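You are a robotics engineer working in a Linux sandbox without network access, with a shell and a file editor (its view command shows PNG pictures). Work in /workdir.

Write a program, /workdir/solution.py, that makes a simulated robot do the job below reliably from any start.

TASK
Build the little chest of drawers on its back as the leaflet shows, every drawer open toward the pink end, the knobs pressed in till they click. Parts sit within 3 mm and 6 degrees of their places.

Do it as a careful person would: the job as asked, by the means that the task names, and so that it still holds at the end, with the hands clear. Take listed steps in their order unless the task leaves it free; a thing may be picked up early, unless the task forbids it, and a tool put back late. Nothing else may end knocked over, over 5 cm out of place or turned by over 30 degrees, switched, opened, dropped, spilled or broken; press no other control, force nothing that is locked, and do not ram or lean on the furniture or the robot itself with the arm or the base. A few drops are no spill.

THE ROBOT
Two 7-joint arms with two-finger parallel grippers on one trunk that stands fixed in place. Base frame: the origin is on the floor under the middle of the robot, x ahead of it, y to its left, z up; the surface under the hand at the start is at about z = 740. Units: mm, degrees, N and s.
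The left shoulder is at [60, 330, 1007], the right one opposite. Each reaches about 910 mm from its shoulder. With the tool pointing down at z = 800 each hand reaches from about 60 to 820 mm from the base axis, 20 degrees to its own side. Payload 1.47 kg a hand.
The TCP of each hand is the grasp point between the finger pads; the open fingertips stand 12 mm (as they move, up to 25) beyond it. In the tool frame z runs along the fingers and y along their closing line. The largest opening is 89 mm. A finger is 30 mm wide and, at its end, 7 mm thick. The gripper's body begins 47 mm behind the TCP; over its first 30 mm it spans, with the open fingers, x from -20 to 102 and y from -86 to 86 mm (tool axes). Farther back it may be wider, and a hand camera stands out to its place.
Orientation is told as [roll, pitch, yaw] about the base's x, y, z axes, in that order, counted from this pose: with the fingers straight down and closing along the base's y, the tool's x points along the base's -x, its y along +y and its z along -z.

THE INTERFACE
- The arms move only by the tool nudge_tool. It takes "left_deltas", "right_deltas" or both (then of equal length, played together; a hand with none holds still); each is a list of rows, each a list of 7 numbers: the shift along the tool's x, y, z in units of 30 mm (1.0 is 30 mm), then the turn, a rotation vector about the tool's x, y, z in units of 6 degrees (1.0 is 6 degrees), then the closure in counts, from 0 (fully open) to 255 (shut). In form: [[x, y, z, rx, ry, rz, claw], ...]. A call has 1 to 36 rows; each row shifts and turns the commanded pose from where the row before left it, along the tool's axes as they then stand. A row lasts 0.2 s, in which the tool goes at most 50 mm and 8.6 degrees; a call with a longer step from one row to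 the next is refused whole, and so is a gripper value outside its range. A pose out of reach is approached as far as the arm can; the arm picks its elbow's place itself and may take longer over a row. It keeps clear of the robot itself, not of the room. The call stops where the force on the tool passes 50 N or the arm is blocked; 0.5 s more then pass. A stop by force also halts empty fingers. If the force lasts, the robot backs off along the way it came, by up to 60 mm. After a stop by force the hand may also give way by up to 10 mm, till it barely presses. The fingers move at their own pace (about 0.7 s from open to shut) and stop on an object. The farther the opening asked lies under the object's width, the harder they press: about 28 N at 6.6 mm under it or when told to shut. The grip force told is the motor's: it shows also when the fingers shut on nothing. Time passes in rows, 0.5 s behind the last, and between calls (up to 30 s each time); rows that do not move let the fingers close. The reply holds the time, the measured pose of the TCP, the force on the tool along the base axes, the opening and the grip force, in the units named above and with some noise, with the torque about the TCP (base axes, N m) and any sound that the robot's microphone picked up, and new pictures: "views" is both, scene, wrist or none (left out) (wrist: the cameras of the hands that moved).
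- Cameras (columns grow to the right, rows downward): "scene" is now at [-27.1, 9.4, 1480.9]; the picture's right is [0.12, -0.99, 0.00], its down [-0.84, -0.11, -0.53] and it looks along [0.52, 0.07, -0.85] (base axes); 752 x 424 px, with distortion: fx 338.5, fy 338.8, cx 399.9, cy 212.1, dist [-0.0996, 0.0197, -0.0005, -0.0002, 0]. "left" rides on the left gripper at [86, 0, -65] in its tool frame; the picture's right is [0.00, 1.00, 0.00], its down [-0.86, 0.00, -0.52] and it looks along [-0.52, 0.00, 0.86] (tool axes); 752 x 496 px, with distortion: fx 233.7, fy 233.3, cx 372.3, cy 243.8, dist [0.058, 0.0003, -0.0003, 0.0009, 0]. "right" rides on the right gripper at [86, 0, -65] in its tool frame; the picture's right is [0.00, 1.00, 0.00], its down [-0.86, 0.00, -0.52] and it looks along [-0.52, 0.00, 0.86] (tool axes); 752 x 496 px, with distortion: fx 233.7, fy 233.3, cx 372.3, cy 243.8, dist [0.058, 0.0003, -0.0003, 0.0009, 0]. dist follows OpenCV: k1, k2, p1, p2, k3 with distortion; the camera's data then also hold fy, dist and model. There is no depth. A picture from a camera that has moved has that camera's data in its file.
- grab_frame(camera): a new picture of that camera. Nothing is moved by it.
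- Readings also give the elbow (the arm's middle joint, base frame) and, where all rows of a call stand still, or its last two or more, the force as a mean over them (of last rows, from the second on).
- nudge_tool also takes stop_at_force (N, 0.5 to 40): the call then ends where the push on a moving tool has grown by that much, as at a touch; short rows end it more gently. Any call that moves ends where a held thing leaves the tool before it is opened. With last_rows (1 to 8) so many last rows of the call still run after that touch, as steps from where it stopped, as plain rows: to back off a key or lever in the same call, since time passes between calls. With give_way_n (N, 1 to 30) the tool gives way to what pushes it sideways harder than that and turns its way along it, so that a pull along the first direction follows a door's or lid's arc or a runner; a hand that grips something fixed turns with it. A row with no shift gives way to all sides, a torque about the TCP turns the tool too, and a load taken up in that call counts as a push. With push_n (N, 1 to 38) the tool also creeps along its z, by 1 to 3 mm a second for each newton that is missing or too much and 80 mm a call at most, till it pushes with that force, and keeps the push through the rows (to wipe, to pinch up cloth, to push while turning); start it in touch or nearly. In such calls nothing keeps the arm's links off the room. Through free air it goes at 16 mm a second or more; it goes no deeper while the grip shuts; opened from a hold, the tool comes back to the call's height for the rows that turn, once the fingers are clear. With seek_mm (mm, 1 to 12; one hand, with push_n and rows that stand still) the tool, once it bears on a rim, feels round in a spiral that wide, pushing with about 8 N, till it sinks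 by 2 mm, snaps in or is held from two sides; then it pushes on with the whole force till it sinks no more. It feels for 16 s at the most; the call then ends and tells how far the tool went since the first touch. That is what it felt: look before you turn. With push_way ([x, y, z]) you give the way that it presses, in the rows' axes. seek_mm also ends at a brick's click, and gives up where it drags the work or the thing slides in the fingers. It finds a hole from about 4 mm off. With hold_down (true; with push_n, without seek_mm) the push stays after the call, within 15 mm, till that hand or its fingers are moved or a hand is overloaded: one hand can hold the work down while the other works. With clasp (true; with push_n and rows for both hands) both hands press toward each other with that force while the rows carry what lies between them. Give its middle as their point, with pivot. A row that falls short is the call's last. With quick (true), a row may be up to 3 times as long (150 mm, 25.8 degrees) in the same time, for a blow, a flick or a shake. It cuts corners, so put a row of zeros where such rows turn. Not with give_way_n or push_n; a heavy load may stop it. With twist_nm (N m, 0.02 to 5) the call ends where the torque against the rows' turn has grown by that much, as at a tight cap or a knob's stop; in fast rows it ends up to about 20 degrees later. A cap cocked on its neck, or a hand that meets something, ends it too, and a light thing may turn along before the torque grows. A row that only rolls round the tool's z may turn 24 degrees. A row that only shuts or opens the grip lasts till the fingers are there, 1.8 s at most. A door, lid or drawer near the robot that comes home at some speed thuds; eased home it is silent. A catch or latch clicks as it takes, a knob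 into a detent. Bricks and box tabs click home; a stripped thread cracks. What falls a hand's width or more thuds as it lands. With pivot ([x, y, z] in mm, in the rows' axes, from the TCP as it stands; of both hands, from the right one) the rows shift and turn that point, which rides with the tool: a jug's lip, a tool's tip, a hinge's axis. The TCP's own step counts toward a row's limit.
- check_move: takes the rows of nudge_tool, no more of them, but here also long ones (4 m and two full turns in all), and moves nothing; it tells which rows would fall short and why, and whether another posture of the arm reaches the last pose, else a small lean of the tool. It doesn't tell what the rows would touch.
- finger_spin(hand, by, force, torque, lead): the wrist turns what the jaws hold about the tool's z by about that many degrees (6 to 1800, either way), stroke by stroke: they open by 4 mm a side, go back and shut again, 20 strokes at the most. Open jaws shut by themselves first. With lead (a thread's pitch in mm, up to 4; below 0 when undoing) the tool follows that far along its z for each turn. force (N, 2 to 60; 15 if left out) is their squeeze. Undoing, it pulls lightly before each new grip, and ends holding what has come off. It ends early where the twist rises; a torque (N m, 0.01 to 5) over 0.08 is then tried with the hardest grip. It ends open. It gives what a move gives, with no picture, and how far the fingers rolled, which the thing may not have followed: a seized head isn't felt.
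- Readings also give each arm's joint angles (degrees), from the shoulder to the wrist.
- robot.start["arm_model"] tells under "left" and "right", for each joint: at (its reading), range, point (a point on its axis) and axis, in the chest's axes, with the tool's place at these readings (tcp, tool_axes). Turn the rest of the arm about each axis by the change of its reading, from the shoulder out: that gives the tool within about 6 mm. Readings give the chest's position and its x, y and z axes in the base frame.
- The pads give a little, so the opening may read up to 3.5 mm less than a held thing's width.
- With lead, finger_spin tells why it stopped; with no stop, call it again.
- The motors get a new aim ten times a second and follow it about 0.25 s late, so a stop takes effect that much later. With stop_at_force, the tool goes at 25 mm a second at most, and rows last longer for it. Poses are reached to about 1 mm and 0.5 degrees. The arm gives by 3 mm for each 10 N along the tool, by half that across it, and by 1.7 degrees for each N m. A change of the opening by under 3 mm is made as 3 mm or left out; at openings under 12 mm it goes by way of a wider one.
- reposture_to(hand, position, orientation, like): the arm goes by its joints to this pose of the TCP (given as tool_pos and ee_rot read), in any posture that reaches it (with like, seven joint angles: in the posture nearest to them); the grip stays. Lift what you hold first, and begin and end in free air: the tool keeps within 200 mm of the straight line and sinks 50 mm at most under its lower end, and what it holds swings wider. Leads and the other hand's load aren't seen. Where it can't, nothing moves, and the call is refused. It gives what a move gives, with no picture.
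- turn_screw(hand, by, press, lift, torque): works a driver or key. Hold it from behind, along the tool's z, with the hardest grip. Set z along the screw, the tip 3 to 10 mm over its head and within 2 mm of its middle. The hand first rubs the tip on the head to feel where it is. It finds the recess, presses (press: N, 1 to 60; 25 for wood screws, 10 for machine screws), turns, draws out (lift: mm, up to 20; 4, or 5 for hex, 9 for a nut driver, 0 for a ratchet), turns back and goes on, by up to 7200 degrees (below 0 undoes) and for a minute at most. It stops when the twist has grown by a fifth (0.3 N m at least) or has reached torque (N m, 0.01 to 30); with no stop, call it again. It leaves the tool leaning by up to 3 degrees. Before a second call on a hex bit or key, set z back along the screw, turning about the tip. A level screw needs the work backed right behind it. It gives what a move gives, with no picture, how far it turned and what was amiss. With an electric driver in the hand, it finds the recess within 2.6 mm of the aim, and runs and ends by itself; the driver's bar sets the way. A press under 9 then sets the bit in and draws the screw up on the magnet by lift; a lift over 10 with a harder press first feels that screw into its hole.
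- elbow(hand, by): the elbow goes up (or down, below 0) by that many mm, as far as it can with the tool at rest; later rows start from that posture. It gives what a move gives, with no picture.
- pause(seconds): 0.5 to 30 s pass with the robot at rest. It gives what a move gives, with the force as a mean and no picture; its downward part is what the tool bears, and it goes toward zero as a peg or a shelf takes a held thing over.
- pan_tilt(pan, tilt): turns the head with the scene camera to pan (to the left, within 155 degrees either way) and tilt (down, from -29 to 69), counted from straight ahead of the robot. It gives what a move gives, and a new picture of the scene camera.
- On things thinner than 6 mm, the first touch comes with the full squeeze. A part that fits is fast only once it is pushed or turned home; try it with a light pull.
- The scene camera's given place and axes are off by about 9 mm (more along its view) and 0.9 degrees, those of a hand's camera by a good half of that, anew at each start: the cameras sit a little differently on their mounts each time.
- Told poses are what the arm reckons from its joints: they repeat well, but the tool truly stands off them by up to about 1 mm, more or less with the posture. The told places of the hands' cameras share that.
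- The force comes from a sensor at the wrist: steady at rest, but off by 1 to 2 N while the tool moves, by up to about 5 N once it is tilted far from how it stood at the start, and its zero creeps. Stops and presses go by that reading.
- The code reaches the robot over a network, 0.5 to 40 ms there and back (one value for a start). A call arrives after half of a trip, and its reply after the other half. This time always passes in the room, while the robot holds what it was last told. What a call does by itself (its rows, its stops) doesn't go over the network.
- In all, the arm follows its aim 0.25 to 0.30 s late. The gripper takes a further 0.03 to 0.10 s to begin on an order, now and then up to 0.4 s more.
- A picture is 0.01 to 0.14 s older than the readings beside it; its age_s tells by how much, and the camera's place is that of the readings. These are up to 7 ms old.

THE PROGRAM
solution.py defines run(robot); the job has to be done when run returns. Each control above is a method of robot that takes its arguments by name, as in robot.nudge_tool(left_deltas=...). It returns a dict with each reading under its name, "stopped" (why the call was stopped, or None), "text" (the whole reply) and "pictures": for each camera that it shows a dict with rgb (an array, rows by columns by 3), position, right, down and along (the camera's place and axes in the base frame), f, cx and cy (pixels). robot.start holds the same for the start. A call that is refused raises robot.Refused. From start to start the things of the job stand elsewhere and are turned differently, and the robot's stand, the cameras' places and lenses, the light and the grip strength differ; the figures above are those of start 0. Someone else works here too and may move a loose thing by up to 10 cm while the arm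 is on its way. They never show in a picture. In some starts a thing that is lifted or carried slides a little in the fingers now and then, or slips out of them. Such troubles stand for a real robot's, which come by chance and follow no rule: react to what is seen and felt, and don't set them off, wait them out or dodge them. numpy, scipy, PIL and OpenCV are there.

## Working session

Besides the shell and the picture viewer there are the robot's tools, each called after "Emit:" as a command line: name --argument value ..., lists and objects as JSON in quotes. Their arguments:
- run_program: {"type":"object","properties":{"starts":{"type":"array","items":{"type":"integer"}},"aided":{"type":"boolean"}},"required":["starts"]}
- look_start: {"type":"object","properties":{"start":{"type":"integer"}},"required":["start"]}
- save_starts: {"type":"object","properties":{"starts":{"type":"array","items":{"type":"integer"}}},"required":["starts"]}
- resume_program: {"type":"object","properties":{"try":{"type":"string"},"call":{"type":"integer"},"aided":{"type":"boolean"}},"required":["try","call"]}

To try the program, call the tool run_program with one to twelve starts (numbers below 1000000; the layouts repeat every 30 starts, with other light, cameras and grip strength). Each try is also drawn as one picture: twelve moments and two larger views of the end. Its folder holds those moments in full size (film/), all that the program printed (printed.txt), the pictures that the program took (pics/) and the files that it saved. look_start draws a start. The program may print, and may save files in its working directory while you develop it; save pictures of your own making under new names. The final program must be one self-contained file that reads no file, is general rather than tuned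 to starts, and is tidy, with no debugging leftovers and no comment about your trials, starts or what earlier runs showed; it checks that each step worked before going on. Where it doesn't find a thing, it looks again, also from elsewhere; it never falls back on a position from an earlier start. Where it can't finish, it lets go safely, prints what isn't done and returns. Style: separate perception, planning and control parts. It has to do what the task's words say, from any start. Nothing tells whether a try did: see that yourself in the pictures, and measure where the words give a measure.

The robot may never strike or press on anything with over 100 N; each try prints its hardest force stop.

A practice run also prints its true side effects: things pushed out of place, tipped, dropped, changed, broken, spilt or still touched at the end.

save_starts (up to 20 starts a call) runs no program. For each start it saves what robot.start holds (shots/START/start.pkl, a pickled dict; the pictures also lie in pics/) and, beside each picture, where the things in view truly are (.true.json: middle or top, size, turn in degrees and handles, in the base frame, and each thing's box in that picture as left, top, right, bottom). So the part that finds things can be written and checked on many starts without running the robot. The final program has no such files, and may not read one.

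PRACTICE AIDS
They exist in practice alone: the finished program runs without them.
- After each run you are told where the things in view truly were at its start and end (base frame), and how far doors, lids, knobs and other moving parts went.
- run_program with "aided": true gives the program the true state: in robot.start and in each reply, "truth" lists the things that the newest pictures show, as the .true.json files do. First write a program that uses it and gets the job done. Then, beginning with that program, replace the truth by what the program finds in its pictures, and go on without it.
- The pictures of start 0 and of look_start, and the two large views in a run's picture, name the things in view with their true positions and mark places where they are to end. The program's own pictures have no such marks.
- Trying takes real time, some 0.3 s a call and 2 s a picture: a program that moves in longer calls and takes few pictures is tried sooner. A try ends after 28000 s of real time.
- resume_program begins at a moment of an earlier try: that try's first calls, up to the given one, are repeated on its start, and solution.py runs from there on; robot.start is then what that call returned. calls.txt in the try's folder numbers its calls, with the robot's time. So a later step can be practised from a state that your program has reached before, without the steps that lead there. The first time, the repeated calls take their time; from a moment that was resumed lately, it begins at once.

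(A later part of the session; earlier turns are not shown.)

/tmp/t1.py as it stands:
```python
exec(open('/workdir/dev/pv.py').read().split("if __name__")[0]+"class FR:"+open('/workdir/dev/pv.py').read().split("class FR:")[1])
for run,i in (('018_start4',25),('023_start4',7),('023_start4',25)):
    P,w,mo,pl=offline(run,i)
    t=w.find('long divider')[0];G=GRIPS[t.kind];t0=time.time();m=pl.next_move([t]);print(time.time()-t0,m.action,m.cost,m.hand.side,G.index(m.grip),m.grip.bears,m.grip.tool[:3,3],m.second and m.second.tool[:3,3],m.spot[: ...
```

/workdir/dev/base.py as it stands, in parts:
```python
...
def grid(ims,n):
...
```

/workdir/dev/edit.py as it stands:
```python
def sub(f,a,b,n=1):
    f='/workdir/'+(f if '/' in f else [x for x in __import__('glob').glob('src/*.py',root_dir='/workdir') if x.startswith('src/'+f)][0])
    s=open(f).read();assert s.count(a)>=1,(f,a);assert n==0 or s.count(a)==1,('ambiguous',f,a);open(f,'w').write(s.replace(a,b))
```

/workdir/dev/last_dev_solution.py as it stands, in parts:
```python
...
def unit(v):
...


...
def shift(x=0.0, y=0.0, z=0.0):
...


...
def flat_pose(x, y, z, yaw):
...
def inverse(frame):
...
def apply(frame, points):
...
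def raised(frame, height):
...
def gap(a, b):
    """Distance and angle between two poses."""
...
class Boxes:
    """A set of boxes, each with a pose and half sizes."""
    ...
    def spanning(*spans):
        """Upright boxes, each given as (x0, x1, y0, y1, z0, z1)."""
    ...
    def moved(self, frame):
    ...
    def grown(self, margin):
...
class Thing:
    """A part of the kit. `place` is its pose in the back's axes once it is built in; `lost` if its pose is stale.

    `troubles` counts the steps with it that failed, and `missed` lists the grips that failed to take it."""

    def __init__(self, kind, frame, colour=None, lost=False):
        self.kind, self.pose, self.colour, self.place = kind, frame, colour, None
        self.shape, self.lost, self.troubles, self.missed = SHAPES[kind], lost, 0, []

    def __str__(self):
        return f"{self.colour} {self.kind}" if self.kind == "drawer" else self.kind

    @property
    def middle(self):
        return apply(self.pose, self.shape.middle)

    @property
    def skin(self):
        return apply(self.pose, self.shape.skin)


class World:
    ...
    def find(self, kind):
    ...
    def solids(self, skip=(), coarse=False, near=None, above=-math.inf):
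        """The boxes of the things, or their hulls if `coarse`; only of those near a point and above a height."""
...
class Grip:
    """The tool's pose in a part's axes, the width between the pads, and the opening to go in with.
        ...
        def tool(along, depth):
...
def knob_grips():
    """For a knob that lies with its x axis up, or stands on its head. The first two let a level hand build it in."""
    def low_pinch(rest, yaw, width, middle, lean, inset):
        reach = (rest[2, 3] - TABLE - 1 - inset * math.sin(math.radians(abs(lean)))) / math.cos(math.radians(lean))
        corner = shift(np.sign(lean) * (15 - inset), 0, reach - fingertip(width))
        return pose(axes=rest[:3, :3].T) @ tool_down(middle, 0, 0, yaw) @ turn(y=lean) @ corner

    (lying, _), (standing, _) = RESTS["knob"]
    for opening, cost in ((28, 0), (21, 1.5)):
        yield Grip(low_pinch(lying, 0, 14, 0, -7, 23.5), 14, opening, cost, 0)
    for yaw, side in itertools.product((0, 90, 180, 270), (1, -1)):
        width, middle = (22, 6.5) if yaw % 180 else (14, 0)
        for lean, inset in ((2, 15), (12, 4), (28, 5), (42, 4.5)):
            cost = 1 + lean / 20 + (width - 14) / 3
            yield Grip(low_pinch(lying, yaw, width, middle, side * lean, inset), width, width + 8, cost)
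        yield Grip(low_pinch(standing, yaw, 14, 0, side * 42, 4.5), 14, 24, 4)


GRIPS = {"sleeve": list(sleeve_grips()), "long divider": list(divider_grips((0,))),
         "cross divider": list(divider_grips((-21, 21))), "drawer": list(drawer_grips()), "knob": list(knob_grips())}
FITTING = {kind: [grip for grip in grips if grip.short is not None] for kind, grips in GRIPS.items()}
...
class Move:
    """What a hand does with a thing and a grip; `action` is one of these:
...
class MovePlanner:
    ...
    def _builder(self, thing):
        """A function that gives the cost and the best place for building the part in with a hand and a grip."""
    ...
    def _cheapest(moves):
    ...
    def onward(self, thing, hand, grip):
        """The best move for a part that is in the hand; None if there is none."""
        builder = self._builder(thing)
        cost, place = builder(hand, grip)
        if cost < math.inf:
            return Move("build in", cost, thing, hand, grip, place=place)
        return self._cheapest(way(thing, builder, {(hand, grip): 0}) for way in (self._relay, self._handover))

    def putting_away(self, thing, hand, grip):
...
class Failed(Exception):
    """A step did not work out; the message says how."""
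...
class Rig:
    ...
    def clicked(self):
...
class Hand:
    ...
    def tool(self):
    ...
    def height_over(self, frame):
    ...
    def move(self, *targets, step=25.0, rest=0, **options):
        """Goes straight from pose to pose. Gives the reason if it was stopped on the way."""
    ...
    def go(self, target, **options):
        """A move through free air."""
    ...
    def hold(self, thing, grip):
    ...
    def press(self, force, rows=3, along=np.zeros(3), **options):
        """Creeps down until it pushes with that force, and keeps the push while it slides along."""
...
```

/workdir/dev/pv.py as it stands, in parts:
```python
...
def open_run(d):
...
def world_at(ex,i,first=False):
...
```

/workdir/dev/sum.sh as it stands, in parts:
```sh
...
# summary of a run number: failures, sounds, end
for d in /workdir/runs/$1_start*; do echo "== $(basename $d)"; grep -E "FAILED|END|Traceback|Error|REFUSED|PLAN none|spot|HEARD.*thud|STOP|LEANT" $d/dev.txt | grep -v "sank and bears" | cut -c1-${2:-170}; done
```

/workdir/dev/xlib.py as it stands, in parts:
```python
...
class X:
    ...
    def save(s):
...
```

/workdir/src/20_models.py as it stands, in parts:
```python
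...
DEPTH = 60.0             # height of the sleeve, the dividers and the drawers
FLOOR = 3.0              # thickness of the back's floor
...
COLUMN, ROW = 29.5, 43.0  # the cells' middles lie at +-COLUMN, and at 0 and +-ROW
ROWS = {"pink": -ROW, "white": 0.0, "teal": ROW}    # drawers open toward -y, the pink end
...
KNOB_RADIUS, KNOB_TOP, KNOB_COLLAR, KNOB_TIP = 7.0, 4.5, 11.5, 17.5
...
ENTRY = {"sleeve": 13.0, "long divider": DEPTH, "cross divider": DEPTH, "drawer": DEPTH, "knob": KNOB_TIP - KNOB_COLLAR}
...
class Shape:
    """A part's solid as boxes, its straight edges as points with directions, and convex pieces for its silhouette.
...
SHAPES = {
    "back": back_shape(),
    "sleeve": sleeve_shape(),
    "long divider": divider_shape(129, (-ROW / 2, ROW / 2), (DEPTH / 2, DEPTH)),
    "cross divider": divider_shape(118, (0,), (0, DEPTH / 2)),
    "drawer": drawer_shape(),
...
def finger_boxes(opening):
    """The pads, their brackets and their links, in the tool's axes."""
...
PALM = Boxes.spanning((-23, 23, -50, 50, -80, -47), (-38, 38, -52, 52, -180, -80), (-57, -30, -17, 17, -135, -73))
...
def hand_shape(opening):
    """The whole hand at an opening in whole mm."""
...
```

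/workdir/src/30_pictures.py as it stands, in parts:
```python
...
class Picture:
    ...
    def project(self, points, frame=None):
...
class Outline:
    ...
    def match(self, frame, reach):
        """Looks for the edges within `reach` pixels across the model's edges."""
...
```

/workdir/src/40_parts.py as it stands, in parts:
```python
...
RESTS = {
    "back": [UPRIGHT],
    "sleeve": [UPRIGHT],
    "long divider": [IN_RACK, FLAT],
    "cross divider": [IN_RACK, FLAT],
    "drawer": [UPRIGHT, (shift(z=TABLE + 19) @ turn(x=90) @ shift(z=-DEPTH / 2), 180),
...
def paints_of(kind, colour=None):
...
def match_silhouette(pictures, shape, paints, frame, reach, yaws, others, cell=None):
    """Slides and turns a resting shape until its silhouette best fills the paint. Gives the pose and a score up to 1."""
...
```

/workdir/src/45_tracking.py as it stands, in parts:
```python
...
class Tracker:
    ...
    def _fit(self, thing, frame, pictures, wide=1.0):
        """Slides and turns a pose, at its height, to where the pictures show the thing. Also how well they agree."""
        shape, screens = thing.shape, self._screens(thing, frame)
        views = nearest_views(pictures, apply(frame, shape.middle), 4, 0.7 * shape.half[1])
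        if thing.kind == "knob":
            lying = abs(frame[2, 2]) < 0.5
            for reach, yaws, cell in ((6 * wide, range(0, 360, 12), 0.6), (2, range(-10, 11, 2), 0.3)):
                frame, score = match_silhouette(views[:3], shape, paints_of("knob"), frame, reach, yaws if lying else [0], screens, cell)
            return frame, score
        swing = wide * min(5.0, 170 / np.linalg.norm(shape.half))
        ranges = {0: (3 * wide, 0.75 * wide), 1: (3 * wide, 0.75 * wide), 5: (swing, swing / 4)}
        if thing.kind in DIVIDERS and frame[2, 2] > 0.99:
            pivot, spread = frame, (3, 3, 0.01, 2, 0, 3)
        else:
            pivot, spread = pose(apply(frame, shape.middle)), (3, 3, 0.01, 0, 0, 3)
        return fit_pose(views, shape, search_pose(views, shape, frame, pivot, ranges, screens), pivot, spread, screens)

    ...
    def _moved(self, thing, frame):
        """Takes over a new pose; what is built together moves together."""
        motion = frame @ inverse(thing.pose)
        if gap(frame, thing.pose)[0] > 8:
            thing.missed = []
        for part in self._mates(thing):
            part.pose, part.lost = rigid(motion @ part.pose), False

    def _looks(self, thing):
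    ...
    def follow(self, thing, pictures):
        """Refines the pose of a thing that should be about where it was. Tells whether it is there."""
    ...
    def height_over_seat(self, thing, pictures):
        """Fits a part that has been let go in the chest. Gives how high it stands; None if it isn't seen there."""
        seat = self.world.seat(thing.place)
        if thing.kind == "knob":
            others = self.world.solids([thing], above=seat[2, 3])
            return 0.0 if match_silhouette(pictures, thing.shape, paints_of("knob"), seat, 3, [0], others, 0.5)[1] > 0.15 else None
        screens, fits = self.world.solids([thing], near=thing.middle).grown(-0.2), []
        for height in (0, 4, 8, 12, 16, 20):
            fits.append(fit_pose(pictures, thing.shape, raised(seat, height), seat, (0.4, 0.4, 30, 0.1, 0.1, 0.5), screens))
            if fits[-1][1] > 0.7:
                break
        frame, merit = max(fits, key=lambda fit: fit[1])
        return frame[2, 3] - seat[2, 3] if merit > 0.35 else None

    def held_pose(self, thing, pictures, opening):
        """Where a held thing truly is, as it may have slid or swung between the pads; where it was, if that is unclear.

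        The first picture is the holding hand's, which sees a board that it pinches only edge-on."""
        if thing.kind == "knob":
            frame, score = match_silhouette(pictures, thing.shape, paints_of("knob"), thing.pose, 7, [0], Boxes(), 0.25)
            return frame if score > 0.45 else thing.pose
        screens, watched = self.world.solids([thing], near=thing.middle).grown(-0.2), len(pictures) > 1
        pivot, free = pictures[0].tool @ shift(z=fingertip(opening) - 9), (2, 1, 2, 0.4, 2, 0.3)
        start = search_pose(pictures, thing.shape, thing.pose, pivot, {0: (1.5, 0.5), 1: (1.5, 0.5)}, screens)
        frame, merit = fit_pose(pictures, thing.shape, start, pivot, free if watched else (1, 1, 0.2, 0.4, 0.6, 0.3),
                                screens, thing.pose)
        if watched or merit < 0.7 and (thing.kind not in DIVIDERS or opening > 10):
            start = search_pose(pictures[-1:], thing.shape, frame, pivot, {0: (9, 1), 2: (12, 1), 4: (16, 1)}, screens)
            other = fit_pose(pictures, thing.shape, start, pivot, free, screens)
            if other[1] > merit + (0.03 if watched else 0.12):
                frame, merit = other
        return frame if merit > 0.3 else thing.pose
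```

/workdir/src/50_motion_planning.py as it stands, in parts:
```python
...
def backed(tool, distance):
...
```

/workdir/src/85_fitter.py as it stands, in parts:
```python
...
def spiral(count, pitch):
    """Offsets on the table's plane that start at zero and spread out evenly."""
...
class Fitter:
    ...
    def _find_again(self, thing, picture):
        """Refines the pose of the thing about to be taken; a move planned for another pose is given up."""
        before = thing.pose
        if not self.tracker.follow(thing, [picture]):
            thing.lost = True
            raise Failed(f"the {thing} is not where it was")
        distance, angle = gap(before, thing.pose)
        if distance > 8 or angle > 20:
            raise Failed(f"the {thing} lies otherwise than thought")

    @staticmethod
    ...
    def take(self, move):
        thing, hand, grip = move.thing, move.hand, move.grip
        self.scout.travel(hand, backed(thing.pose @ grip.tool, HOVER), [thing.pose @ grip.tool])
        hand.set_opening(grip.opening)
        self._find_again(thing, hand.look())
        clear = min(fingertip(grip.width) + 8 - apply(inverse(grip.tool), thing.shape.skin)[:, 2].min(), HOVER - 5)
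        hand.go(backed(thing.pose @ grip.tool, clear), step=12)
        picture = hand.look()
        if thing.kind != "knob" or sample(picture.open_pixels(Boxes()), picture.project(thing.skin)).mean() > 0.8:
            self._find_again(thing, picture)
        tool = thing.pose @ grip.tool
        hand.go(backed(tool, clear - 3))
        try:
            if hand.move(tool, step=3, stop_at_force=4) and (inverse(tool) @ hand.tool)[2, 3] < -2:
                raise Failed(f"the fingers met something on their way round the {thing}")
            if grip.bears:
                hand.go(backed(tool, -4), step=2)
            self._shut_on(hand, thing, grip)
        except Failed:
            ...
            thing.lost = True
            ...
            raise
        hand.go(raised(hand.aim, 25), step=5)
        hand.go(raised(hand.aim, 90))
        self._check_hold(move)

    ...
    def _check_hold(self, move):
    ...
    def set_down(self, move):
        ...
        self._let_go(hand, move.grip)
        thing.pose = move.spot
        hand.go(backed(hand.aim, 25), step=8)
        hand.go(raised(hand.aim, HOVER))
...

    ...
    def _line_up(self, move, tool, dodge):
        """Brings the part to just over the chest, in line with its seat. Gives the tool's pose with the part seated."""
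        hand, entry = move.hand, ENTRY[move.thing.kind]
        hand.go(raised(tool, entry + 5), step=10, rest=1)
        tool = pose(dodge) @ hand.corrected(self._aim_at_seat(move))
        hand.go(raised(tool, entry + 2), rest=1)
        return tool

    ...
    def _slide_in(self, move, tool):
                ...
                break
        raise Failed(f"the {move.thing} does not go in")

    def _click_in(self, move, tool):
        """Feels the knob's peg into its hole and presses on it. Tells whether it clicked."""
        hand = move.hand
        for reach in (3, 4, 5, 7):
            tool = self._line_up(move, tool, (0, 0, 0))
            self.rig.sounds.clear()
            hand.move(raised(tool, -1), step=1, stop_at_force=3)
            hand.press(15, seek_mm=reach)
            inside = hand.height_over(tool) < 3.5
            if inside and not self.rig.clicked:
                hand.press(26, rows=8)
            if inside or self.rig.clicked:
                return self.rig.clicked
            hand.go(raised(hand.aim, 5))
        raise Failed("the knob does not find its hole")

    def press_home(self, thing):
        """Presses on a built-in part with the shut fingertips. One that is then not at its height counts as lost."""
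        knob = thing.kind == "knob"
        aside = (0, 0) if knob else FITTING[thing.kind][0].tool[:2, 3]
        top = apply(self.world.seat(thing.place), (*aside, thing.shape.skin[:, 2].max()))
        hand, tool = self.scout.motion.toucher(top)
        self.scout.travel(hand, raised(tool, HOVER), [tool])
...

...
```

```bash
cd /workdir; cat dev/base.py; cat > /tmp/k1.py <<'EOF'
exec(open('/tmp/t1.py').read().split('\n')[0])
import PIL.Image
ims=[]
for run in ('032_start0','032_start1','032_start2','026_start6'):
    P,ex=open_run('runs/'+run);n=0
    for s in ex['snap']:
        if s[1]!='held': continue
        p=P[s[0]]
        ks=[x for x in s[2] if x[0]=='knob' and x[3] is None and np.linalg.norm(x[2][:3,3]-p.tool[:3,3])<30 and x[2][2,2]>.9 and x[2][2,3]<824]
        if not ks or n>=6: continue
        n+=1
        c=p.project(apply(p.tool,[(-20,0,21)]))[0].astype(int)
        im=cv2.resize(p.rgb[c[1]-32:c[1]+32,c[0]-26:c[0]+26],None,fx=5,fy=5,interpolation=cv2.INTER_CUBIC);cv2.putText(im,f'{run[-6:]} {s[0]}',(3,15),0,.5,(255,0,0));ims.append(im)
vt.save('v/a.png',grid(ims,6))
EOF
python3 /tmp/k1.py
```

```text
import glob,sys,pickle,json,time,os
os.chdir('/workdir')
for _f in sorted(glob.glob('src/*.py')): exec(compile(open(_f).read(),_f,'exec'))
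sys.path.insert(0,'dev'); import vt
np.set_printoptions(suppress=True,precision=2,linewidth=170)
def overlay(p,items,k=2,box=None,gamma=1):
    im=cv2.resize(p.rgb,None,fx=k,fy=k,interpolation=cv2.INTER_CUBIC)
    if gamma!=1: im=(255*(im/255.)**gamma).astype(np.uint8)
    for it in items:
        if isinstance(it,np.ndarray): uv=p.project(it);col=(255,255,0)
        else: o=Outline(p,*it);uv=p.project(apply(it[1],o.points));col=(255,0,0)
        for u in uv: cv2.circle(im,(int(round((u[0]+.5)*k-.5)),int(round((u[1]+.5)*k-.5))),1 if k>2 else 0,col,-1)
    if box: im=im[box[1]*k:box[3]*k,box[0]*k:box[2]*k]
    return im
def box_edges(B,sp=2):
    out=[]
    for F,h in zip(B.frames,B.halves):
        for a,b in np.array(wire_box(h[0],h[1],-h[2],h[2])):
            out.append(apply(F,np.linspace(a,b,int(np.linalg.norm(a-b)/sp)+2)))
    return np.concatenate(out)
def grid(ims,n):
    h=max(i.shape[0] for i in ims);w=max(i.shape[1] for i in ims)
    ims=[np.pad(i,((0,h-i.shape[0]),(0,w-i.shape[1]),(0,0))) for i in ims]
    ims=ims+[ims[0]*0]*(-len(ims)%n)
    return np.vstack([np.hstack(ims[i:i+n]) for i in range(0,len(ims),n)])
exec(open('dev/x_common.py').read())
def load_run(d):
    """pictures of a run in the order taken, with fresh cameras"""
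    log,extra=pickle.load(open(d+'/log.pkl','rb'));cams={k:Camera() for k in ('scene','left','right')};out=[]
    files=[(f[:-5],np.array(json.load(open(f))['position'])) for f in sorted(glob.glob(d+'/pics/*.json')) if 'true' not in f]
    k=0
    for e in log:
        c=[i for i,(f,p) in enumerate(files) if np.abs(p-e['position']).max()<.06 and (i>=k or 'pics/000' in f)]
        if not c: out.append(None);continue
        f=files[c[0]][0];k=max(k,c[0]+1);name=f.split('_')[-1]
        p=Picture(vt.load(f),cams[name],e['tool'],Boxes(*e['screens']));p.name=name;p.file=f;p.logged=e['correction'];p.index=len(out);out.append(p)
    return out,cams,extra
PCOL=dict(table=(0,90,0),pink=(255,100,200),white=(255,255,255),teal=(0,220,220),blue=(40,40,255),board=(200,180,120),brass=(255,60,0),gold=(255,220,0))
def paintview(p):
    h,w=p.rgb.shape[:2];px=np.stack(np.meshgrid(np.arange(w),np.arange(h)),-1).astype(np.float32);o=np.zeros((h,w,3))
    for k,c in PCOL.items():
        m=p.painted(px,[k])[...,None];o=o*(1-m)+m*c
    return o.astype(np.uint8)
def load_cal(d):
    P,cams,tr=load_run(d);c,th=pickle.load(open(d+'/cal.pkl','rb'))
    for k in c: cams[k].correction=c[k]
    w=World();w.things=[Thing(k,F,col) for k,col,F in th];return P,cams,wTraceback (most recent call last):
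  File "/tmp/k1.py", line 14, in <module>
    vt.save('v/a.png',grid(ims,6))
                      ~~~~^^^^^^^
  File "<string>", line 22, in grid
ValueError: max() iterable argument is empty
```

View /workdir/v/a.png

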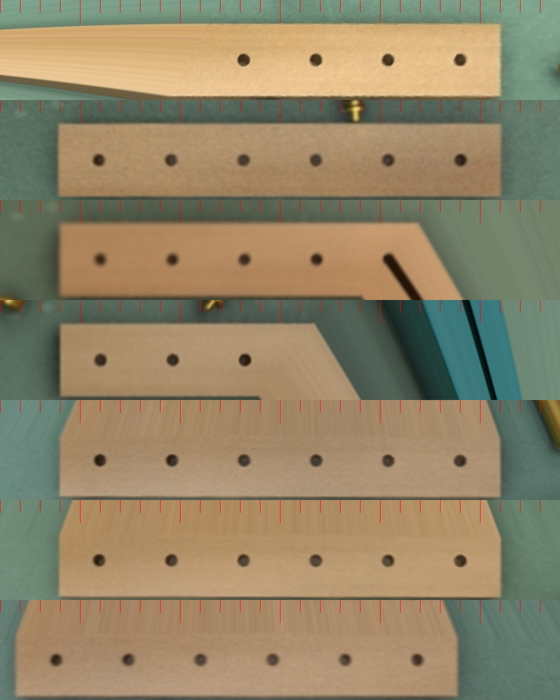

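```bash
cd /workdir; sed -i 's/<824/<832/' /tmp/k1.py; python3 /tmp/k1.py
```

```text
(no output)
```

View /workdir/v/a.png

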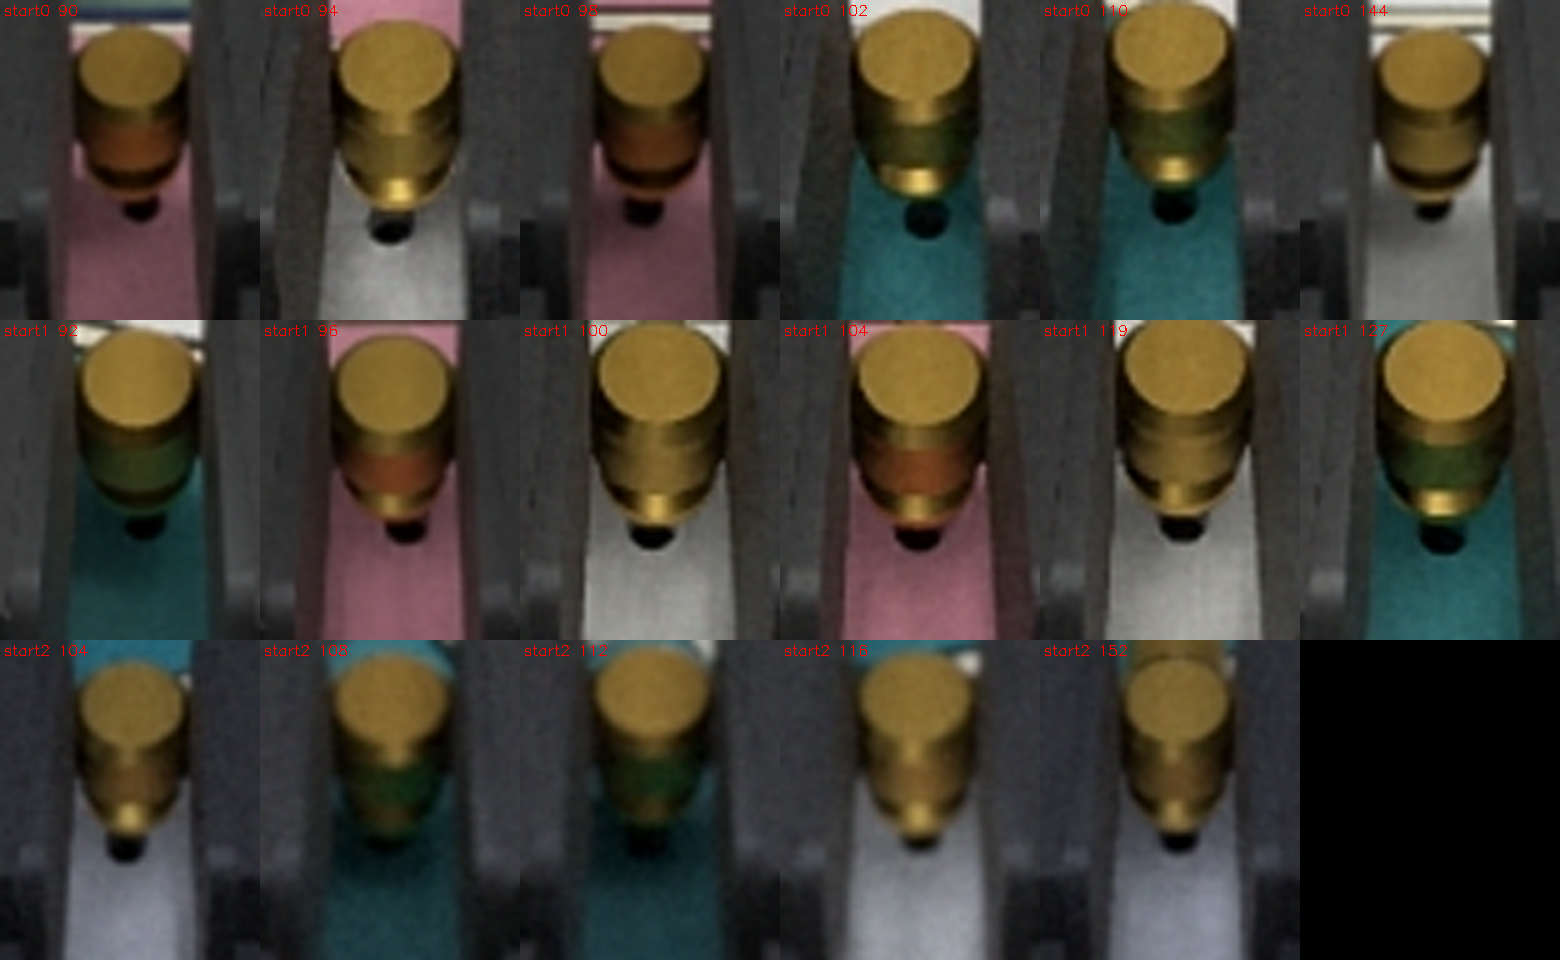

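```bash
cd /workdir; cat > /tmp/k2.py <<'EOF'
exec(open('/tmp/t1.py').read().split('\n')[0])
G=inverse(FITTING['knob'][0].tool);ims=[]
cap=Shape(SHAPES['knob'].boxes,[],pieces=SHAPES['knob'].pieces[:2])
for run in ('032_start0','032_start1','032_start2'):
    P,ex=open_run('runs/'+run);n=0
    for s in ex['snap']:
        if s[1]!='held': continue
        p=P[s[0]]
        ks=[x for x in s[2] if x[0]=='knob' and x[3] is None and np.linalg.norm(x[2][:3,3]-p.tool[:3,3])<30 and x[2][2,2]>.9]
        if not ks: continue
        F=p.tool@G;out=[]
        for shape,paints in ((SHAPES['knob'],['brass']),(SHAPES['knob'],paints_of('knob')),(cap,['brass'])):
            f,sc=match_silhouette([p],shape,paints,F,7,[0],Boxes(),.25);out.append(np.r_[(inverse(p.tool)@f)[1:3,3]-G[1:3,3],sc])
        print(run[-6:],s[0],p.name,round(F[2,3]),*out)
EOF
python3 /tmp/k2.py; sed -n 135,150p src/30_pictures.py; grep -n "def find_hole" -A32 src/40_parts.py
```

```text
start0 89 right 860 [2.98 1.38 0.23] [-0.97 -1.24  0.64] [2.77 0.34 0.34]
start0 90 right 826 [-3.47  1.58  0.18] [-1.46 -0.96  0.56] [-3.33  1.38  0.27]
start0 93 left 860 [-1.17 -1.97  0.74] [-0.86 -2.12  0.77] [-0.38 -2.75  0.76]
start0 94 left 825 [ 1.51 -2.9   0.74] [ 1.51 -2.9   0.77] [ 1.2  -3.53  0.74]
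start0 97 right 860 [-1.18 -0.48  0.67] [-0.48  0.28  0.74] [-0.7  -1.65  0.77]
start0 98 right 825 [-3.19  1.18  0.17] [-1.11 -1.03  0.61] [-3.19  1.18  0.26]
start0 101 left 861 [ 0.56 -1.64  0.82] [-0.54 -1.49  0.82] [ 0.09 -1.8   0.74]
start0 102 left 825 [ 0.8  -1.56  0.77] [ 0.64 -1.09  0.79] [ 0.64 -1.88  0.7 ]
start0 109 left 861 [0.47 0.53 0.87] [0.47 0.53 0.86] [-0.03  0.5   0.74]
start0 110 left 825 [-0.53  0.46  0.83] [-0.27  0.23  0.81] [-0.27  0.23  0.73]
start0 143 right 861 [0.07 0.34 0.67] [0.07 0.34 0.71] [-0.14 -2.48  0.62]
start0 144 right 826 [-0.35 -1.72  0.76] [-0.21 -1.93  0.77] [ 0.   -1.79  0.77]
start1 91 right 861 [ 0.8  -0.78  0.76] [ 0.8  -0.78  0.77] [ 0.25 -1.65  0.82]
start1 92 right 826 [-1.58 -0.01  0.61] [ 0.48 -0.15  0.76] [ 0.25 -0.86  0.7 ]
start1 95 right 860 [1.01 0.19 0.48] [ 0.5  -0.03  0.83] [2.33 1.36 0.49]
start1 96 right 825 [-3.18  1.64  0.24] [ 0.7  -1.03  0.76] [-3.19  1.39  0.33]
start1 99 left 860 [ 0.46 -0.77  0.77] [ 0.46 -0.77  0.88] [ 0.46 -0.77  0.64]
start1 100 left 825 [ 0.71 -0.78  0.83] [ 0.71 -0.78  0.85] [ 0.71 -0.78  0.76]
start1 103 left 860 [ 1.21 -0.81  0.7 ] [ 0.47 -0.52  0.76] [ 0.39 -2.01  0.76]
start1 104 left 825 [ 2.18 -1.36  0.2 ] [ 1.15 -1.8   0.72] [3.29 0.57 0.27]
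start1 118 left 861 [0.39 0.39 0.76] [0.39 0.39 0.86] [ 0.16 -0.31  0.7 ]
start1 119 left 825 [ 1.03 -0.07  0.85] [0.32 0.16 0.83] [ 1.27 -0.15  0.77]
start1 126 left 861 [ 0.16 -0.31  0.87] [ 0.16 -0.31  0.87] [ 0.4  -0.39  0.76]
start1 127 left 826 [ 0.71 -0.23  0.68] [ 0.88 -0.54  0.85] [ 1.19 -0.38  0.56]
start2 103 left 861 [-1.5  -0.22  0.45] [-1.5  -0.22  0.78] [-3.22  1.79  0.42]
start2 104 left 826 [-0.5  -0.24  0.51] [-0.5  -0.24  0.79] [-0.01 -0.5   0.41]
start2 107 right 861 [-1.15  0.49  0.76] [-1.15  0.49  0.79] [ 0.   -0.    0.71]
start2 108 right 825 [-1.82  0.05  0.48] [-0.91 -0.49  0.67] [-3.28  1.73  0.45]
start2 111 right 861 [-1.64 -0.66  0.7 ] [-1.45 -0.36  0.71] [-0.42 -1.38  0.78]
start2 112 right 825 [-1.39  0.44  0.46] [-0.54  0.13  0.75] [-2.93  2.64  0.44]
start2 115 right 861 [-0.77 -0.47  0.34] [-0.77 -0.47  0.79] [-2.69  1.82  0.38]
start2 116 right 826 [ 0.73 -0.52  0.62] [ 0.73 -0.52  0.79] [ 0.23 -0.75  0.56]
start2 151 left 861 [-0.48  0.51  0.31] [-0.5   0.02  0.71] [-3.14  2.85  0.35]
start2 152 left 825 [-1.03  6.98  0.64] [0.02 0.5  0.66] [-0.59  4.98  0.6 ]
        pixels = self.project(points)
        seen = sample(open_pixels, pixels) * ((points - self.eye) @ self.frame[:3, 2] > 10)
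        return self.painted(pixels, paints) * seen, seen

    def painted(self, pixels, paints):
        """How surely each pixel shows one of the paints, from 0 to 1."""
        hues, brightness = sample(self.hues, pixels), sample(self.brightness, pixels)
        result = np.zeros(brightness.shape)
        for paint in paints:
            start, end, tolerance, darkest = PAINTS[paint]
            way, offset = np.subtract(end, start), hues - start
            distance = np.linalg.norm(offset - np.clip(offset @ way / (way @ way), 0, 1)[..., None] * way, axis=-1)
            result = np.maximum(result, np.clip(np.minimum(3 - 2 * distance / tolerance,
                                                           (brightness - darkest) * 4), 0, 1))
        return result

140:def find_hole(picture, place, reach):
141-    """The pixel of a drawer's hole on the level of `place`, within reach of it; None if it isn't plain to see."""
142-    def patch(centre, radius, cell):
143-        points = Grid.around(centre, radius, cell).at(place[2])
144-        return sample(picture.smooth, picture.project(points)).sum(2) + 1, points
145-
146-    if not picture.shows(place[None])[0] or unit(picture.eye - place)[2] < 0.35:
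147-        return None
148-    grey, points = patch(place, reach + 6, 0.5)
149-    grey = cv2.GaussianBlur(grey, (0, 0), 2.5)
150-    around = [np.roll(grey, (round(11 * math.cos(a)), round(11 * math.sin(a))), (0, 1)) for a in np.arange(12) * math.pi / 6]
151-    darkness = (grey / np.min(around, 0))[12:-12, 12:-12]
152-    if darkness.min() > 0.85:
153-        return None
154-    centre = points[12:-12, 12:-12].reshape(-1, 3)[darkness.argmin()]
155-    for _ in range(3):
156-        grey, points = patch(centre, 5.5, 0.25)
157-        radii = np.linalg.norm(points - centre, axis=2)
158-        face = np.median(grey[(radii > 4.3) & (radii < 5.5)])
159-        weights = np.clip((face - grey) / max(face - np.median(grey[radii < 2]), 1) * 1.5 - 0.25, 0, 1) * (radii < 4.3)
160-        if weights.sum() < 40:
161-            return None
162-        centre = np.average(points.reshape(-1, 3), 0, weights.ravel())
163-    return picture.project(centre) if picture.shows(centre[None])[0] else None
164-
165-
166-def calibrate_on_holes(pictures, drawers):
167-    """Adjusts the cameras' mounts and the drawers' places until the holes agree in all the pictures."""
168-    cameras = list(dict.fromkeys(p.camera for p in pictures))
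169-    holes = np.array([apply(d.pose, DEPTH * UP) for d in drawers])
170-    values = np.zeros(6 * len(cameras) + 2 * len(holes))
171-
172-    def unpack(v):
```

```bash
cd /workdir; grep -n "height knob" runs/032_start*/dev.txt | awk '{print $1,$5,$6,$7,$8,$9}' | uniq -c | head -30; cat > /tmp/k3.py <<'EOF'
exec(open('/tmp/t1.py').read().split('\n')[0])
for run,idx in (('032_start0',[(145,146),(83,84)]),('032_start1',[(128,129)]),('032_start2',[(115,116,117),(136,)])):
    P,ex=open_run('runs/'+run)
    import re
    L=open('runs/'+run+'/dev.txt').read()
    idx=sorted({int(m) for m in re.findall(r' p(\d+) +height (?:knob|\w+ drawer)',L)})
    idx=[i for i in idx if np.linalg.norm(P[i].tool[:3,3]-P[i-1].tool[:3,3])<400 and abs(P[i].tool[2,3]-P[i-1].tool[2,3])<25][-3:]
    for i in idx:
        w=world_at(ex,i);V=[P[i-1],P[i]];out=[]
        for x in (-COLUMN,COLUMN):
            for y in ROWS.values():
                seat=w.seat(shift(x,y,FLOOR+DEPTH+KNOB_COLLAR));me=[t for t in w.find('knob') if np.linalg.norm(t.middle-seat[:3,3])<15]
                others=w.solids(me,above=seat[2,3])
                out.append((len(me),[round(float(match_silhouette(v,SHAPES['knob'],paints_of('knob'),seat,3,[0],others,.5)[1]),2) for v in (V,V[:1],V[1:])]))
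        print(run,i,out)
EOF
python3 /tmp/k3.py
```

```text
      1 runs/032_start0/dev.txt:384: 183 p146 height knob 0.0
      1 runs/032_start0/dev.txt:385: 183 p146 height knob 0.0
      1 runs/032_start0/dev.txt:386: 183 p146 height knob None
      1 runs/032_start0/dev.txt:398: 190 p153 height knob 0.0
      1 runs/032_start0/dev.txt:399: 190 p153 height knob 0.0
      1 runs/032_start0/dev.txt:400: 190 p153 height knob None
      1 runs/032_start0/dev.txt:412: 198 p160 height knob 0.0
      1 runs/032_start0/dev.txt:413: 198 p160 height knob 0.0
      1 runs/032_start0/dev.txt:414: 198 p160 height knob None
      1 runs/032_start0/dev.txt:425: 206 p167 height knob 0.0
      1 runs/032_start0/dev.txt:426: 206 p167 height knob 0.0
      1 runs/032_start0/dev.txt:427: 206 p167 height knob None
      1 runs/032_start0/dev.txt:438: 214 p174 height knob 0.0
      1 runs/032_start0/dev.txt:439: 214 p174 height knob 0.0
      1 runs/032_start0/dev.txt:440: 214 p174 height knob None
      1 runs/032_start0/dev.txt:452: 223 p181 height knob 0.0
      1 runs/032_start0/dev.txt:453: 223 p181 height knob 0.0
      1 runs/032_start0/dev.txt:454: 223 p181 height knob None
      1 runs/032_start0/dev.txt:466: 231 p188 height knob 0.0
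      1 runs/032_start0/dev.txt:467: 231 p188 height knob 0.0
      1 runs/032_start0/dev.txt:468: 231 p188 height knob None
      1 runs/032_start0/dev.txt:480: 239 p195 height knob 0.0
      1 runs/032_start0/dev.txt:481: 239 p195 height knob 0.0
      1 runs/032_start0/dev.txt:482: 239 p195 height knob None
      1 runs/032_start0/dev.txt:494: 247 p202 height knob 0.0
      1 runs/032_start0/dev.txt:495: 247 p202 height knob 0.0
      1 runs/032_start0/dev.txt:496: 247 p202 height knob None
      1 runs/032_start0/dev.txt:508: 256 p209 height knob 0.0
      1 runs/032_start0/dev.txt:509: 256 p209 height knob 0.0
      1 runs/032_start0/dev.txt:510: 256 p209 height knob None
032_start0 209 [(1, [0.44, 0.42, 0.46]), (1, [0.25, -0.03, 0.62]), (1, [0.64, 0.63, 0.66]), (1, [0.41, 0.39, 0.43]), (1, [0.59, 0.62, 0.61]), (1, [0.63, 0.65, 0.61])]
032_start0 216 [(1, [0.46, 0.43, 0.49]), (1, [0.24, -0.09, 0.61]), (1, [0.64, 0.63, 0.66]), (1, [0.42, 0.4, 0.44]), (1, [0.62, 0.64, 0.62]), (1, [0.62, 0.63, 0.61])]
032_start0 223 [(1, [0.44, 0.42, 0.47]), (1, [0.24, -0.04, 0.6]), (1, [0.63, 0.62, 0.64]), (1, [0.43, 0.41, 0.45]), (1, [0.61, 0.63, 0.63]), (1, [0.62, 0.64, 0.61])]
032_start1 78 [(0, [-1.0, -1.0, -1.0]), (0, [-1.0, -1.0, -1.0]), (0, [-1.0, -1.0, -1.0]), (0, [-1.0, -1.0, -1.0]), (0, [-1.0, -1.0, -1.0]), (0, [-1.0, -1.0, -1.0])]
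032_start1 80 [(0, [-1.0, -1.0, -1.0]), (0, [-1.0, -1.0, -1.0]), (0, [-1.0, -1.0, -1.0]), (0, [-1.0, -1.0, -1.0]), (0, [-1.0, -1.0, -1.0]), (0, [-1.0, -1.0, -1.0])]
032_start1 129 [(1, [0.44, 0.51, 0.37]), (1, [0.65, 0.75, 0.55]), (1, [0.6, 0.56, 0.64]), (1, [0.42, 0.45, 0.39]), (1, [0.59, 0.57, 0.61]), (1, [0.62, 0.67, 0.59])]
032_start2 81 [(0, [-1.0, -1.0, -1.0]), (0, [-1.0, -1.0, -1.0]), (0, [-0.85, -0.74, -0.96]), (0, [-1.0, -1.0, -1.0]), (0, [-1.0, -1.0, -1.0]), (0, [-0.65, -0.61, -0.67])]
032_start2 92 [(0, [-1.0, -1.0, -1.0]), (0, [-0.0, 0.0, 0.0]), (0, [-1.0, -1.0, -1.0]), (0, [-1.0, -1.0, -1.0]), (0, [-1.0, -1.0, -1.0]), (0, [-1.0, -1.0, -1.0])]
032_start2 94 [(0, [-1.0, -1.0, -1.0]), (0, [-1.0, -1.0, -1.0]), (0, [-1.0, -1.0, -1.0]), (0, [-1.0, -1.0, -1.0]), (0, [-1.0, -1.0, -1.0]), (0, [-1.0, -1.0, -1.0])]
```

```bash
cd /workdir; python3 - <<'EOF'
exec(open('/workdir/dev/edit.py').read())
sub('45','''            lying = abs(frame[2, 2]) < 0.5
            for reach, yaws, cell in ((6 * wide, range(0, 360, 12), 0.6), (2, range(-10, 11, 2), 0.3)):
                frame, score = match_silhouette(views[:3], shape, paints_of("knob"), frame, reach, yaws if lying else [0], screens, cell)
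            return frame, score
''','''            def match(start, reach, yaws, cell):
                yaws = yaws if abs(frame[2, 2]) < 0.5 else [0]
                return match_silhouette(views[:3], shape, paints_of("knob"), start, reach, yaws, screens, cell)

            alike, turned = (match(frame, 6 * wide, yaws, 0.6) for yaws in (range(-24, 25, 12), range(36, 325, 12)))
            return match(turned[0] if turned[1] > alike[1] + 0.06 else alike[0], 2, range(-10, 11, 2), 0.3)
''')
sub('45','''            return 0.0 if match_silhouette(pictures, thing.shape, paints_of("knob"), seat, 3, [0], others, 0.5)[1] > 0.15 else None
''','''            scores = [match_silhouette([p], thing.shape, paints_of("knob"), seat, 3, [0], others, 0.5)[1] for p in pictures]
            return 0.0 if max(scores) > 0.2 else None
''')
sub('45','''            frame, score = match_silhouette(pictures, thing.shape, paints_of("knob"), thing.pose, 7, [0], Boxes(), 0.25)
            return frame if score > 0.45 else thing.pose
''','''            fits = [match_silhouette(pictures, thing.shape, paints_of("knob"), thing.pose, reach, [0], Boxes(), 0.25)
                    for reach in (2.5, 7)]
            frame, score = fits[bool(fits[1][1] > fits[0][1] + 0.1)]
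            return frame if score > 0.45 else thing.pose
''')
sub('85','''        if not self.tracker.follow(thing, [picture]):
            thing.lost = True
            raise Failed(f"the {thing} is not where it was")
        distance, angle = gap(before, thing.pose)
        if distance > 8 or angle > 20:
            raise Failed(f"the {thing} lies otherwise than thought")
''','''        found = self.tracker.follow(thing, [picture])
        distance, angle = gap(before, thing.pose)
        if not found or distance > 8 or angle > 20:
            thing.lost = True
            raise Failed(f"the {thing} is not where it was")
''')
sub('85','''        hand.go(raised(hand.aim, 25), step=5)
        hand.go(raised(hand.aim, 90))
''','''        thing.missed = []
        hand.go(raised(hand.aim, 25), step=5)
        hand.go(raised(hand.aim, 90))
''')
sub('85','''        thing.pose = move.spot
        hand.go(backed(hand.aim, 25), step=8)''','''        thing.pose, thing.missed = move.spot, []
        hand.go(backed(hand.aim, 25), step=8)''')
sub('85','''        hand.go(raised(tool, entry + 5), step=10, rest=1)
''','''        hand.go(raised(tool, entry + (16 if move.thing.kind == "knob" else 5)), step=10, rest=1)
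''')
sub('85','''        hand.go(raised(tool, entry + 2), rest=1)
''','''        hand.go(raised(tool, entry + (4 if move.thing.kind == "knob" else 2)), step=6, rest=1)
''')
sub('85','''        raise Failed(f"the {move.thing} does not go in")
''','''        move.thing.missed.append(move.grip)
        raise Failed(f"the {move.thing} does not go in")
''')
s=open('src/85_fitter.py').read();a=s.index('    def _click_in');b=s.index('    def press_home')
s=s[:a]+'''    def _click_in(self, move, tool):
        """Tries the knob's peg on its hole with light touches, and presses it in once it sinks. Tells whether it clicked.

        A touch on the drawer's front shows how high the knob sits in the fingers, which a picture can't."""
        thing, hand, entry = move.thing, move.hand, ENTRY["knob"]
        self.rig.sounds.clear()
        for along, aside, _ in spiral(18, 1.0):
            tool = self._line_up(move, tool, along * tool[:3, 2] + 0.45 * aside * tool[:3, 1])
            hand.move(raised(tool, -1), step=1, stop_at_force=3)
            self._check_hold(move)
            height = hand.height_over(tool)
            if height < entry / 2 + 0.3:
                for force, options in ((15, dict(seek_mm=2)), (26, dict(rows=8))):
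                    if not self.rig.clicked:
                        hand.press(force, **options)
                return self.rig.clicked
            hand.hold(thing, inverse(hand.tool) @ raised(thing.pose, entry - height))
            tool = raised(tool, height - entry)
        thing.missed.append(move.grip)
        raise Failed("the knob does not find its hole")

'''+s[b:]
open('src/85_fitter.py','w').write(s)
sub('60','''        """The best move for a part that is in the hand; None if there is none."""
        builder = self._builder(thing)
        cost, place = builder(hand, grip)
        if cost < math.inf:
            return Move("build in", cost, thing, hand, grip, place=place)
        return self._cheapest(way(thing, builder, {(hand, grip): 0}) for way in (self._relay, self._handover))
''','''        """The best move for a part that is in the hand; None if there is none. A grip that has failed is given up."""
        builder = self._builder(thing)
        cost, place = builder(hand, grip)
        moves = [Move("build in", cost + 50 * thing.missed.count(grip), thing, hand, grip, place=place)]
        if cost == math.inf or grip in thing.missed:
            moves += [way(thing, builder, {(hand, grip): 0}) for way in (self._relay, self._handover)]
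        return self._cheapest(moves)
''')
sub('25','''and `missed` lists the grips that failed to take it."""''','''and `missed` lists the grips that failed as it lies or is held."""''')
EOF
cat > /tmp/k4.py <<'EOF'
exec(open('/tmp/t1.py').read().split('\n')[0])
F=RESTS['knob'][0][0];S=SHAPES['knob']
for k,g in enumerate(GRIPS['knob']):
    rest=F if g.cost!=4 else RESTS['knob'][1][0];out=[]
    for b,o in ((60,g.opening),(25,g.opening)):
        T=backed(rest@g.tool,b);eye=apply(T,(86,0,-65));pts=apply(rest,S.skin)
        vis=((finger_boxes(o)+PALM).grown(1).moved(T).reach(eye,pts)>=1).mean();out+=[round(vis,2),round(math.degrees(math.asin(unit(eye-rest[:3,3])[2])))]
    print(k,g.width,g.opening,round(g.cost,1),(rest@g.tool)[:3,2],(rest@g.tool)[:3,0],out)
EOF
python3 /tmp/k4.py | head -24
```

```text
0 14 28 0 [ 0.12  0.   -0.99] [-0.99  0.   -0.12] [np.float64(1.0), 50, np.float64(1.0), 43]
1 14 21 1.5 [ 0.12  0.   -0.99] [-0.99  0.   -0.12] [np.float64(1.0), 50, np.float64(1.0), 43]
2 14 22 1.1 [-0.03  0.   -1.  ] [-1.    0.    0.03] [np.float64(1.0), 61, np.float64(1.0), 54]
3 14 22 1.6 [-0.21  0.   -0.98] [-0.98  0.    0.21] [np.float64(1.0), 68, np.float64(1.0), 61]
4 14 22 2.4 [-0.47  0.   -0.88] [-0.88  0.    0.47] [np.float64(1.0), 85, np.float64(1.0), 77]
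5 14 22 3.1 [-0.67  0.   -0.74] [-0.74  0.    0.67] [np.float64(1.0), 81, np.float64(1.0), 89]
6 14 24 4 [-0.67 -0.   -0.74] [-0.74  0.    0.67] [np.float64(1.0), 81, np.float64(1.0), 88]
7 14 22 1.1 [ 0.03  0.   -1.  ] [-1.    0.   -0.03] [np.float64(1.0), 57, np.float64(1.0), 50]
8 14 22 1.6 [ 0.21  0.   -0.98] [-0.98  0.   -0.21] [np.float64(1.0), 51, np.float64(1.0), 44]
9 14 22 2.4 [ 0.47  0.   -0.88] [-0.88  0.   -0.47] [np.float64(1.0), 34, np.float64(1.0), 28]
10 14 22 3.1 [ 0.67  0.   -0.74] [-0.74  0.   -0.67] [np.float64(1.0), 21, np.float64(1.0), 14]
11 14 24 4 [ 0.67 -0.   -0.74] [-0.74 -0.   -0.67] [np.float64(1.0), 21, np.float64(1.0), 15]
12 22 30 3.8 [-0.   -0.03 -1.  ] [-0.   -1.    0.03] [np.float64(1.0), 61, np.float64(1.0), 54]
13 22 30 4.3 [-0.   -0.21 -0.98] [-0.   -0.98  0.21] [np.float64(1.0), 68, np.float64(1.0), 60]
14 22 30 5.1 [-0.   -0.47 -0.88] [-0.   -0.88  0.47] [np.float64(1.0), 84, np.float64(1.0), 77]
15 22 30 5.8 [-0.   -0.67 -0.74] [-0.   -0.74  0.67] [np.float64(1.0), 81, np.float64(1.0), 87]
16 14 24 4 [-0.   -0.67 -0.74] [-0.   -0.74  0.67] [np.float64(1.0), 81, np.float64(1.0), 88]
17 22 30 3.8 [ 0.    0.03 -1.  ] [-0.   -1.   -0.03] [np.float64(1.0), 57, np.float64(1.0), 50]
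18 22 30 4.3 [ 0.    0.21 -0.98] [-0.   -0.98 -0.21] [np.float64(1.0), 51, np.float64(1.0), 44]
19 22 30 5.1 [ 0.    0.47 -0.88] [-0.   -0.88 -0.47] [np.float64(1.0), 34, np.float64(1.0), 28]
20 22 30 5.8 [ 0.    0.67 -0.74] [-0.   -0.74 -0.67] [np.float64(1.0), 21, np.float64(1.0), 14]
21 14 24 4 [ 0.    0.67 -0.74] [-0.   -0.74 -0.67] [np.float64(1.0), 21, np.float64(1.0), 15]
22 14 22 1.1 [ 0.03 -0.   -1.  ] [ 1.   -0.    0.03] [np.float64(1.0), 61, np.float64(1.0), 54]
23 14 22 1.6 [ 0.21 -0.   -0.98] [ 0.98 -0.    0.21] [np.float64(1.0), 68, np.float64(1.0), 61]
```

```bash
cd /workdir; python3 - <<'EOF'
exec(open('/workdir/dev/edit.py').read())
sub('85','''            if height < entry / 2 + 0.3:
                for force, options in ((15, dict(seek_mm=2)), (26, dict(rows=8))):
                    if not self.rig.clicked:
                        hand.press(force, **options)
                return self.rig.clicked
''','''            if height < 0.45 * entry:
                for force, options in ((15, dict(seek_mm=2)), (26, dict(rows=8))):
                    if not self.rig.clicked:
                        hand.press(force, **options)
                if self.rig.clicked or hand.height_over(tool) > -4:
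                    return self.rig.clicked
                break
''')
sub('60','''    for yaw, side in itertools.product((0, 90, 180, 270), (1, -1)):
        width, middle = (22, 6.5) if yaw % 180 else (14, 0)
        for lean, inset in ((2, 15), (12, 4), (28, 5), (42, 4.5)):
            cost = 1 + lean / 20 + (width - 14) / 3
            yield Grip(low_pinch(lying, yaw, width, middle, side * lean, inset), width, width + 8, cost)
        yield Grip(low_pinch(standing, yaw, 14, 0, side * 42, 4.5), 14, 24, 4)
''','''    for yaw in (0, 90, 180, 270):
        width, middle = (22, 6.5) if yaw % 180 else (14, 0)
        for lean, inset in ((2, 15), (12, 4), (-12, 4), (28, 5), (42, 4.5)):
            cost = 1 + abs(lean) / 20 + (width - 14) / 3
            yield Grip(low_pinch(lying, yaw, width, middle, lean, inset), width, width + 8, cost)
        yield Grip(low_pinch(standing, yaw, 14, 0, 42, 4.5), 14, 24, 4)
    for yaw, lean in ((0, 8), (180, -8)):
        yield Grip(low_pinch(lying, yaw, 11, 10.5, lean, 4.5), 11, 18, 5)
''')
EOF
cat > /tmp/k5.py <<'EOF'
exec(open('/tmp/t1.py').read().split('\n')[0])
F=RESTS['knob'][0][0];S=SHAPES['knob'];G=GRIPS['knob']
for g in G[-2:]: print(g.tool[:3,3],g.tool[:3,0],apply(g.tool,[(15,0,25),(-15,0,25)]))
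strip=Boxes.spanning((0,36,-110,110,740,752))
for d in (0,2,4,6,8,11,14,18):
    row=[]
    for yaw in range(0,181,15):
        K=flat_pose(0,0,0,yaw)@F;pts=apply(K,S.pieces.reshape(-1,3));K=shift(-d-pts[:,0].max())@K
        best=[]
        for k,g in enumerate(G):
            if g.cost==4: continue
            sk=hand_shape(round(g.opening)).skin
            room=min(strip.distance(apply(backed(K@g.tool,b),sk)).min() for b in (0,25))
            if room>1: best.append((g.cost+(max(7-room,0)/3)**2,k))
        row.append('%3s'%(min(best)[1] if best else '-'))
    print(d,*row)
EOF
python3 /tmp/k5.py; grep -n "def room_for_hand" -A22 src/50*
```

```text
[20.67  0.   -2.8 ] [0.14 0.   0.99] [[ -1.99   0.    15.53]
 [ -6.17   0.   -14.18]]
[20.67  0.   -2.8 ] [-0.14 -0.   -0.99] [[ -6.17  -0.   -14.18]
 [ -1.99   0.    15.53]]
0   0   0   3   -   -   -  10  23   -   -   -   -   4
2   0   0   3   -   -   -  10  21   -   -   -   -   4
4   0   0   0   3   -  10  10  21  10   -   -   4   4
6   0   0   0   3   -  10  10  21  10   -   4   4   4
8   0   0   0   3  10  10  10  10  21  21   4   4   4
11   0   0   0   0  16  10  10  10  10   4   4   4   4
14   0   0   0   0  16  10  20  10  10   4   4   4   4
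18   0   0   0   0   0   1   8   4   4   4   4  14   2
54:    def room_for_hand(self, tools, opening, skip=(), clutter=True):
55-        return min(self.room_for(hand_shape(round(opening)), tool, skip, clutter) for tool in tools)
56-
57-    def other(self, hand):
58-        return self.hands[1 - self.hands.index(hand)]
59-
60-    @staticmethod
61-    def _outline(hand, tools, opening, cargo):
62-        """Points on the hand and its cargo for each of the tool's poses."""
63-        points = hand_shape(round(opening)).skin[::5]
64-        if cargo is not None:
65-            points = np.vstack([points, apply(cargo[1], cargo[0].shape.hull.surface(30.0))])
66-        return apply_each(tools, points)
67-
68-    def room_for_arm(self, hand, joints, opening, cargo=None, whole=False):
69-        """For rows of joint angles: the arm's distance from the room and the robot; if `whole`, the hand's too."""
70-        tools, balls = hand.arm.body(joints)
71-        radii = ARM_BALLS[:, 4]
72-        outline = self._outline(hand, tools, opening, cargo)
73-        solids = self.world.solids([h.load for h in self.hands] + [cargo and cargo[0]], coarse=True)
74-        room = (np.minimum(self.world.distance(balls, solids), balls[:, :, 2] - TABLE) - radii).min(1)
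75-        if whole:
76-            room = np.minimum(room, np.minimum(self.world.distance(outline, solids), outline[:, :, 2] - TABLE).min(1))
```

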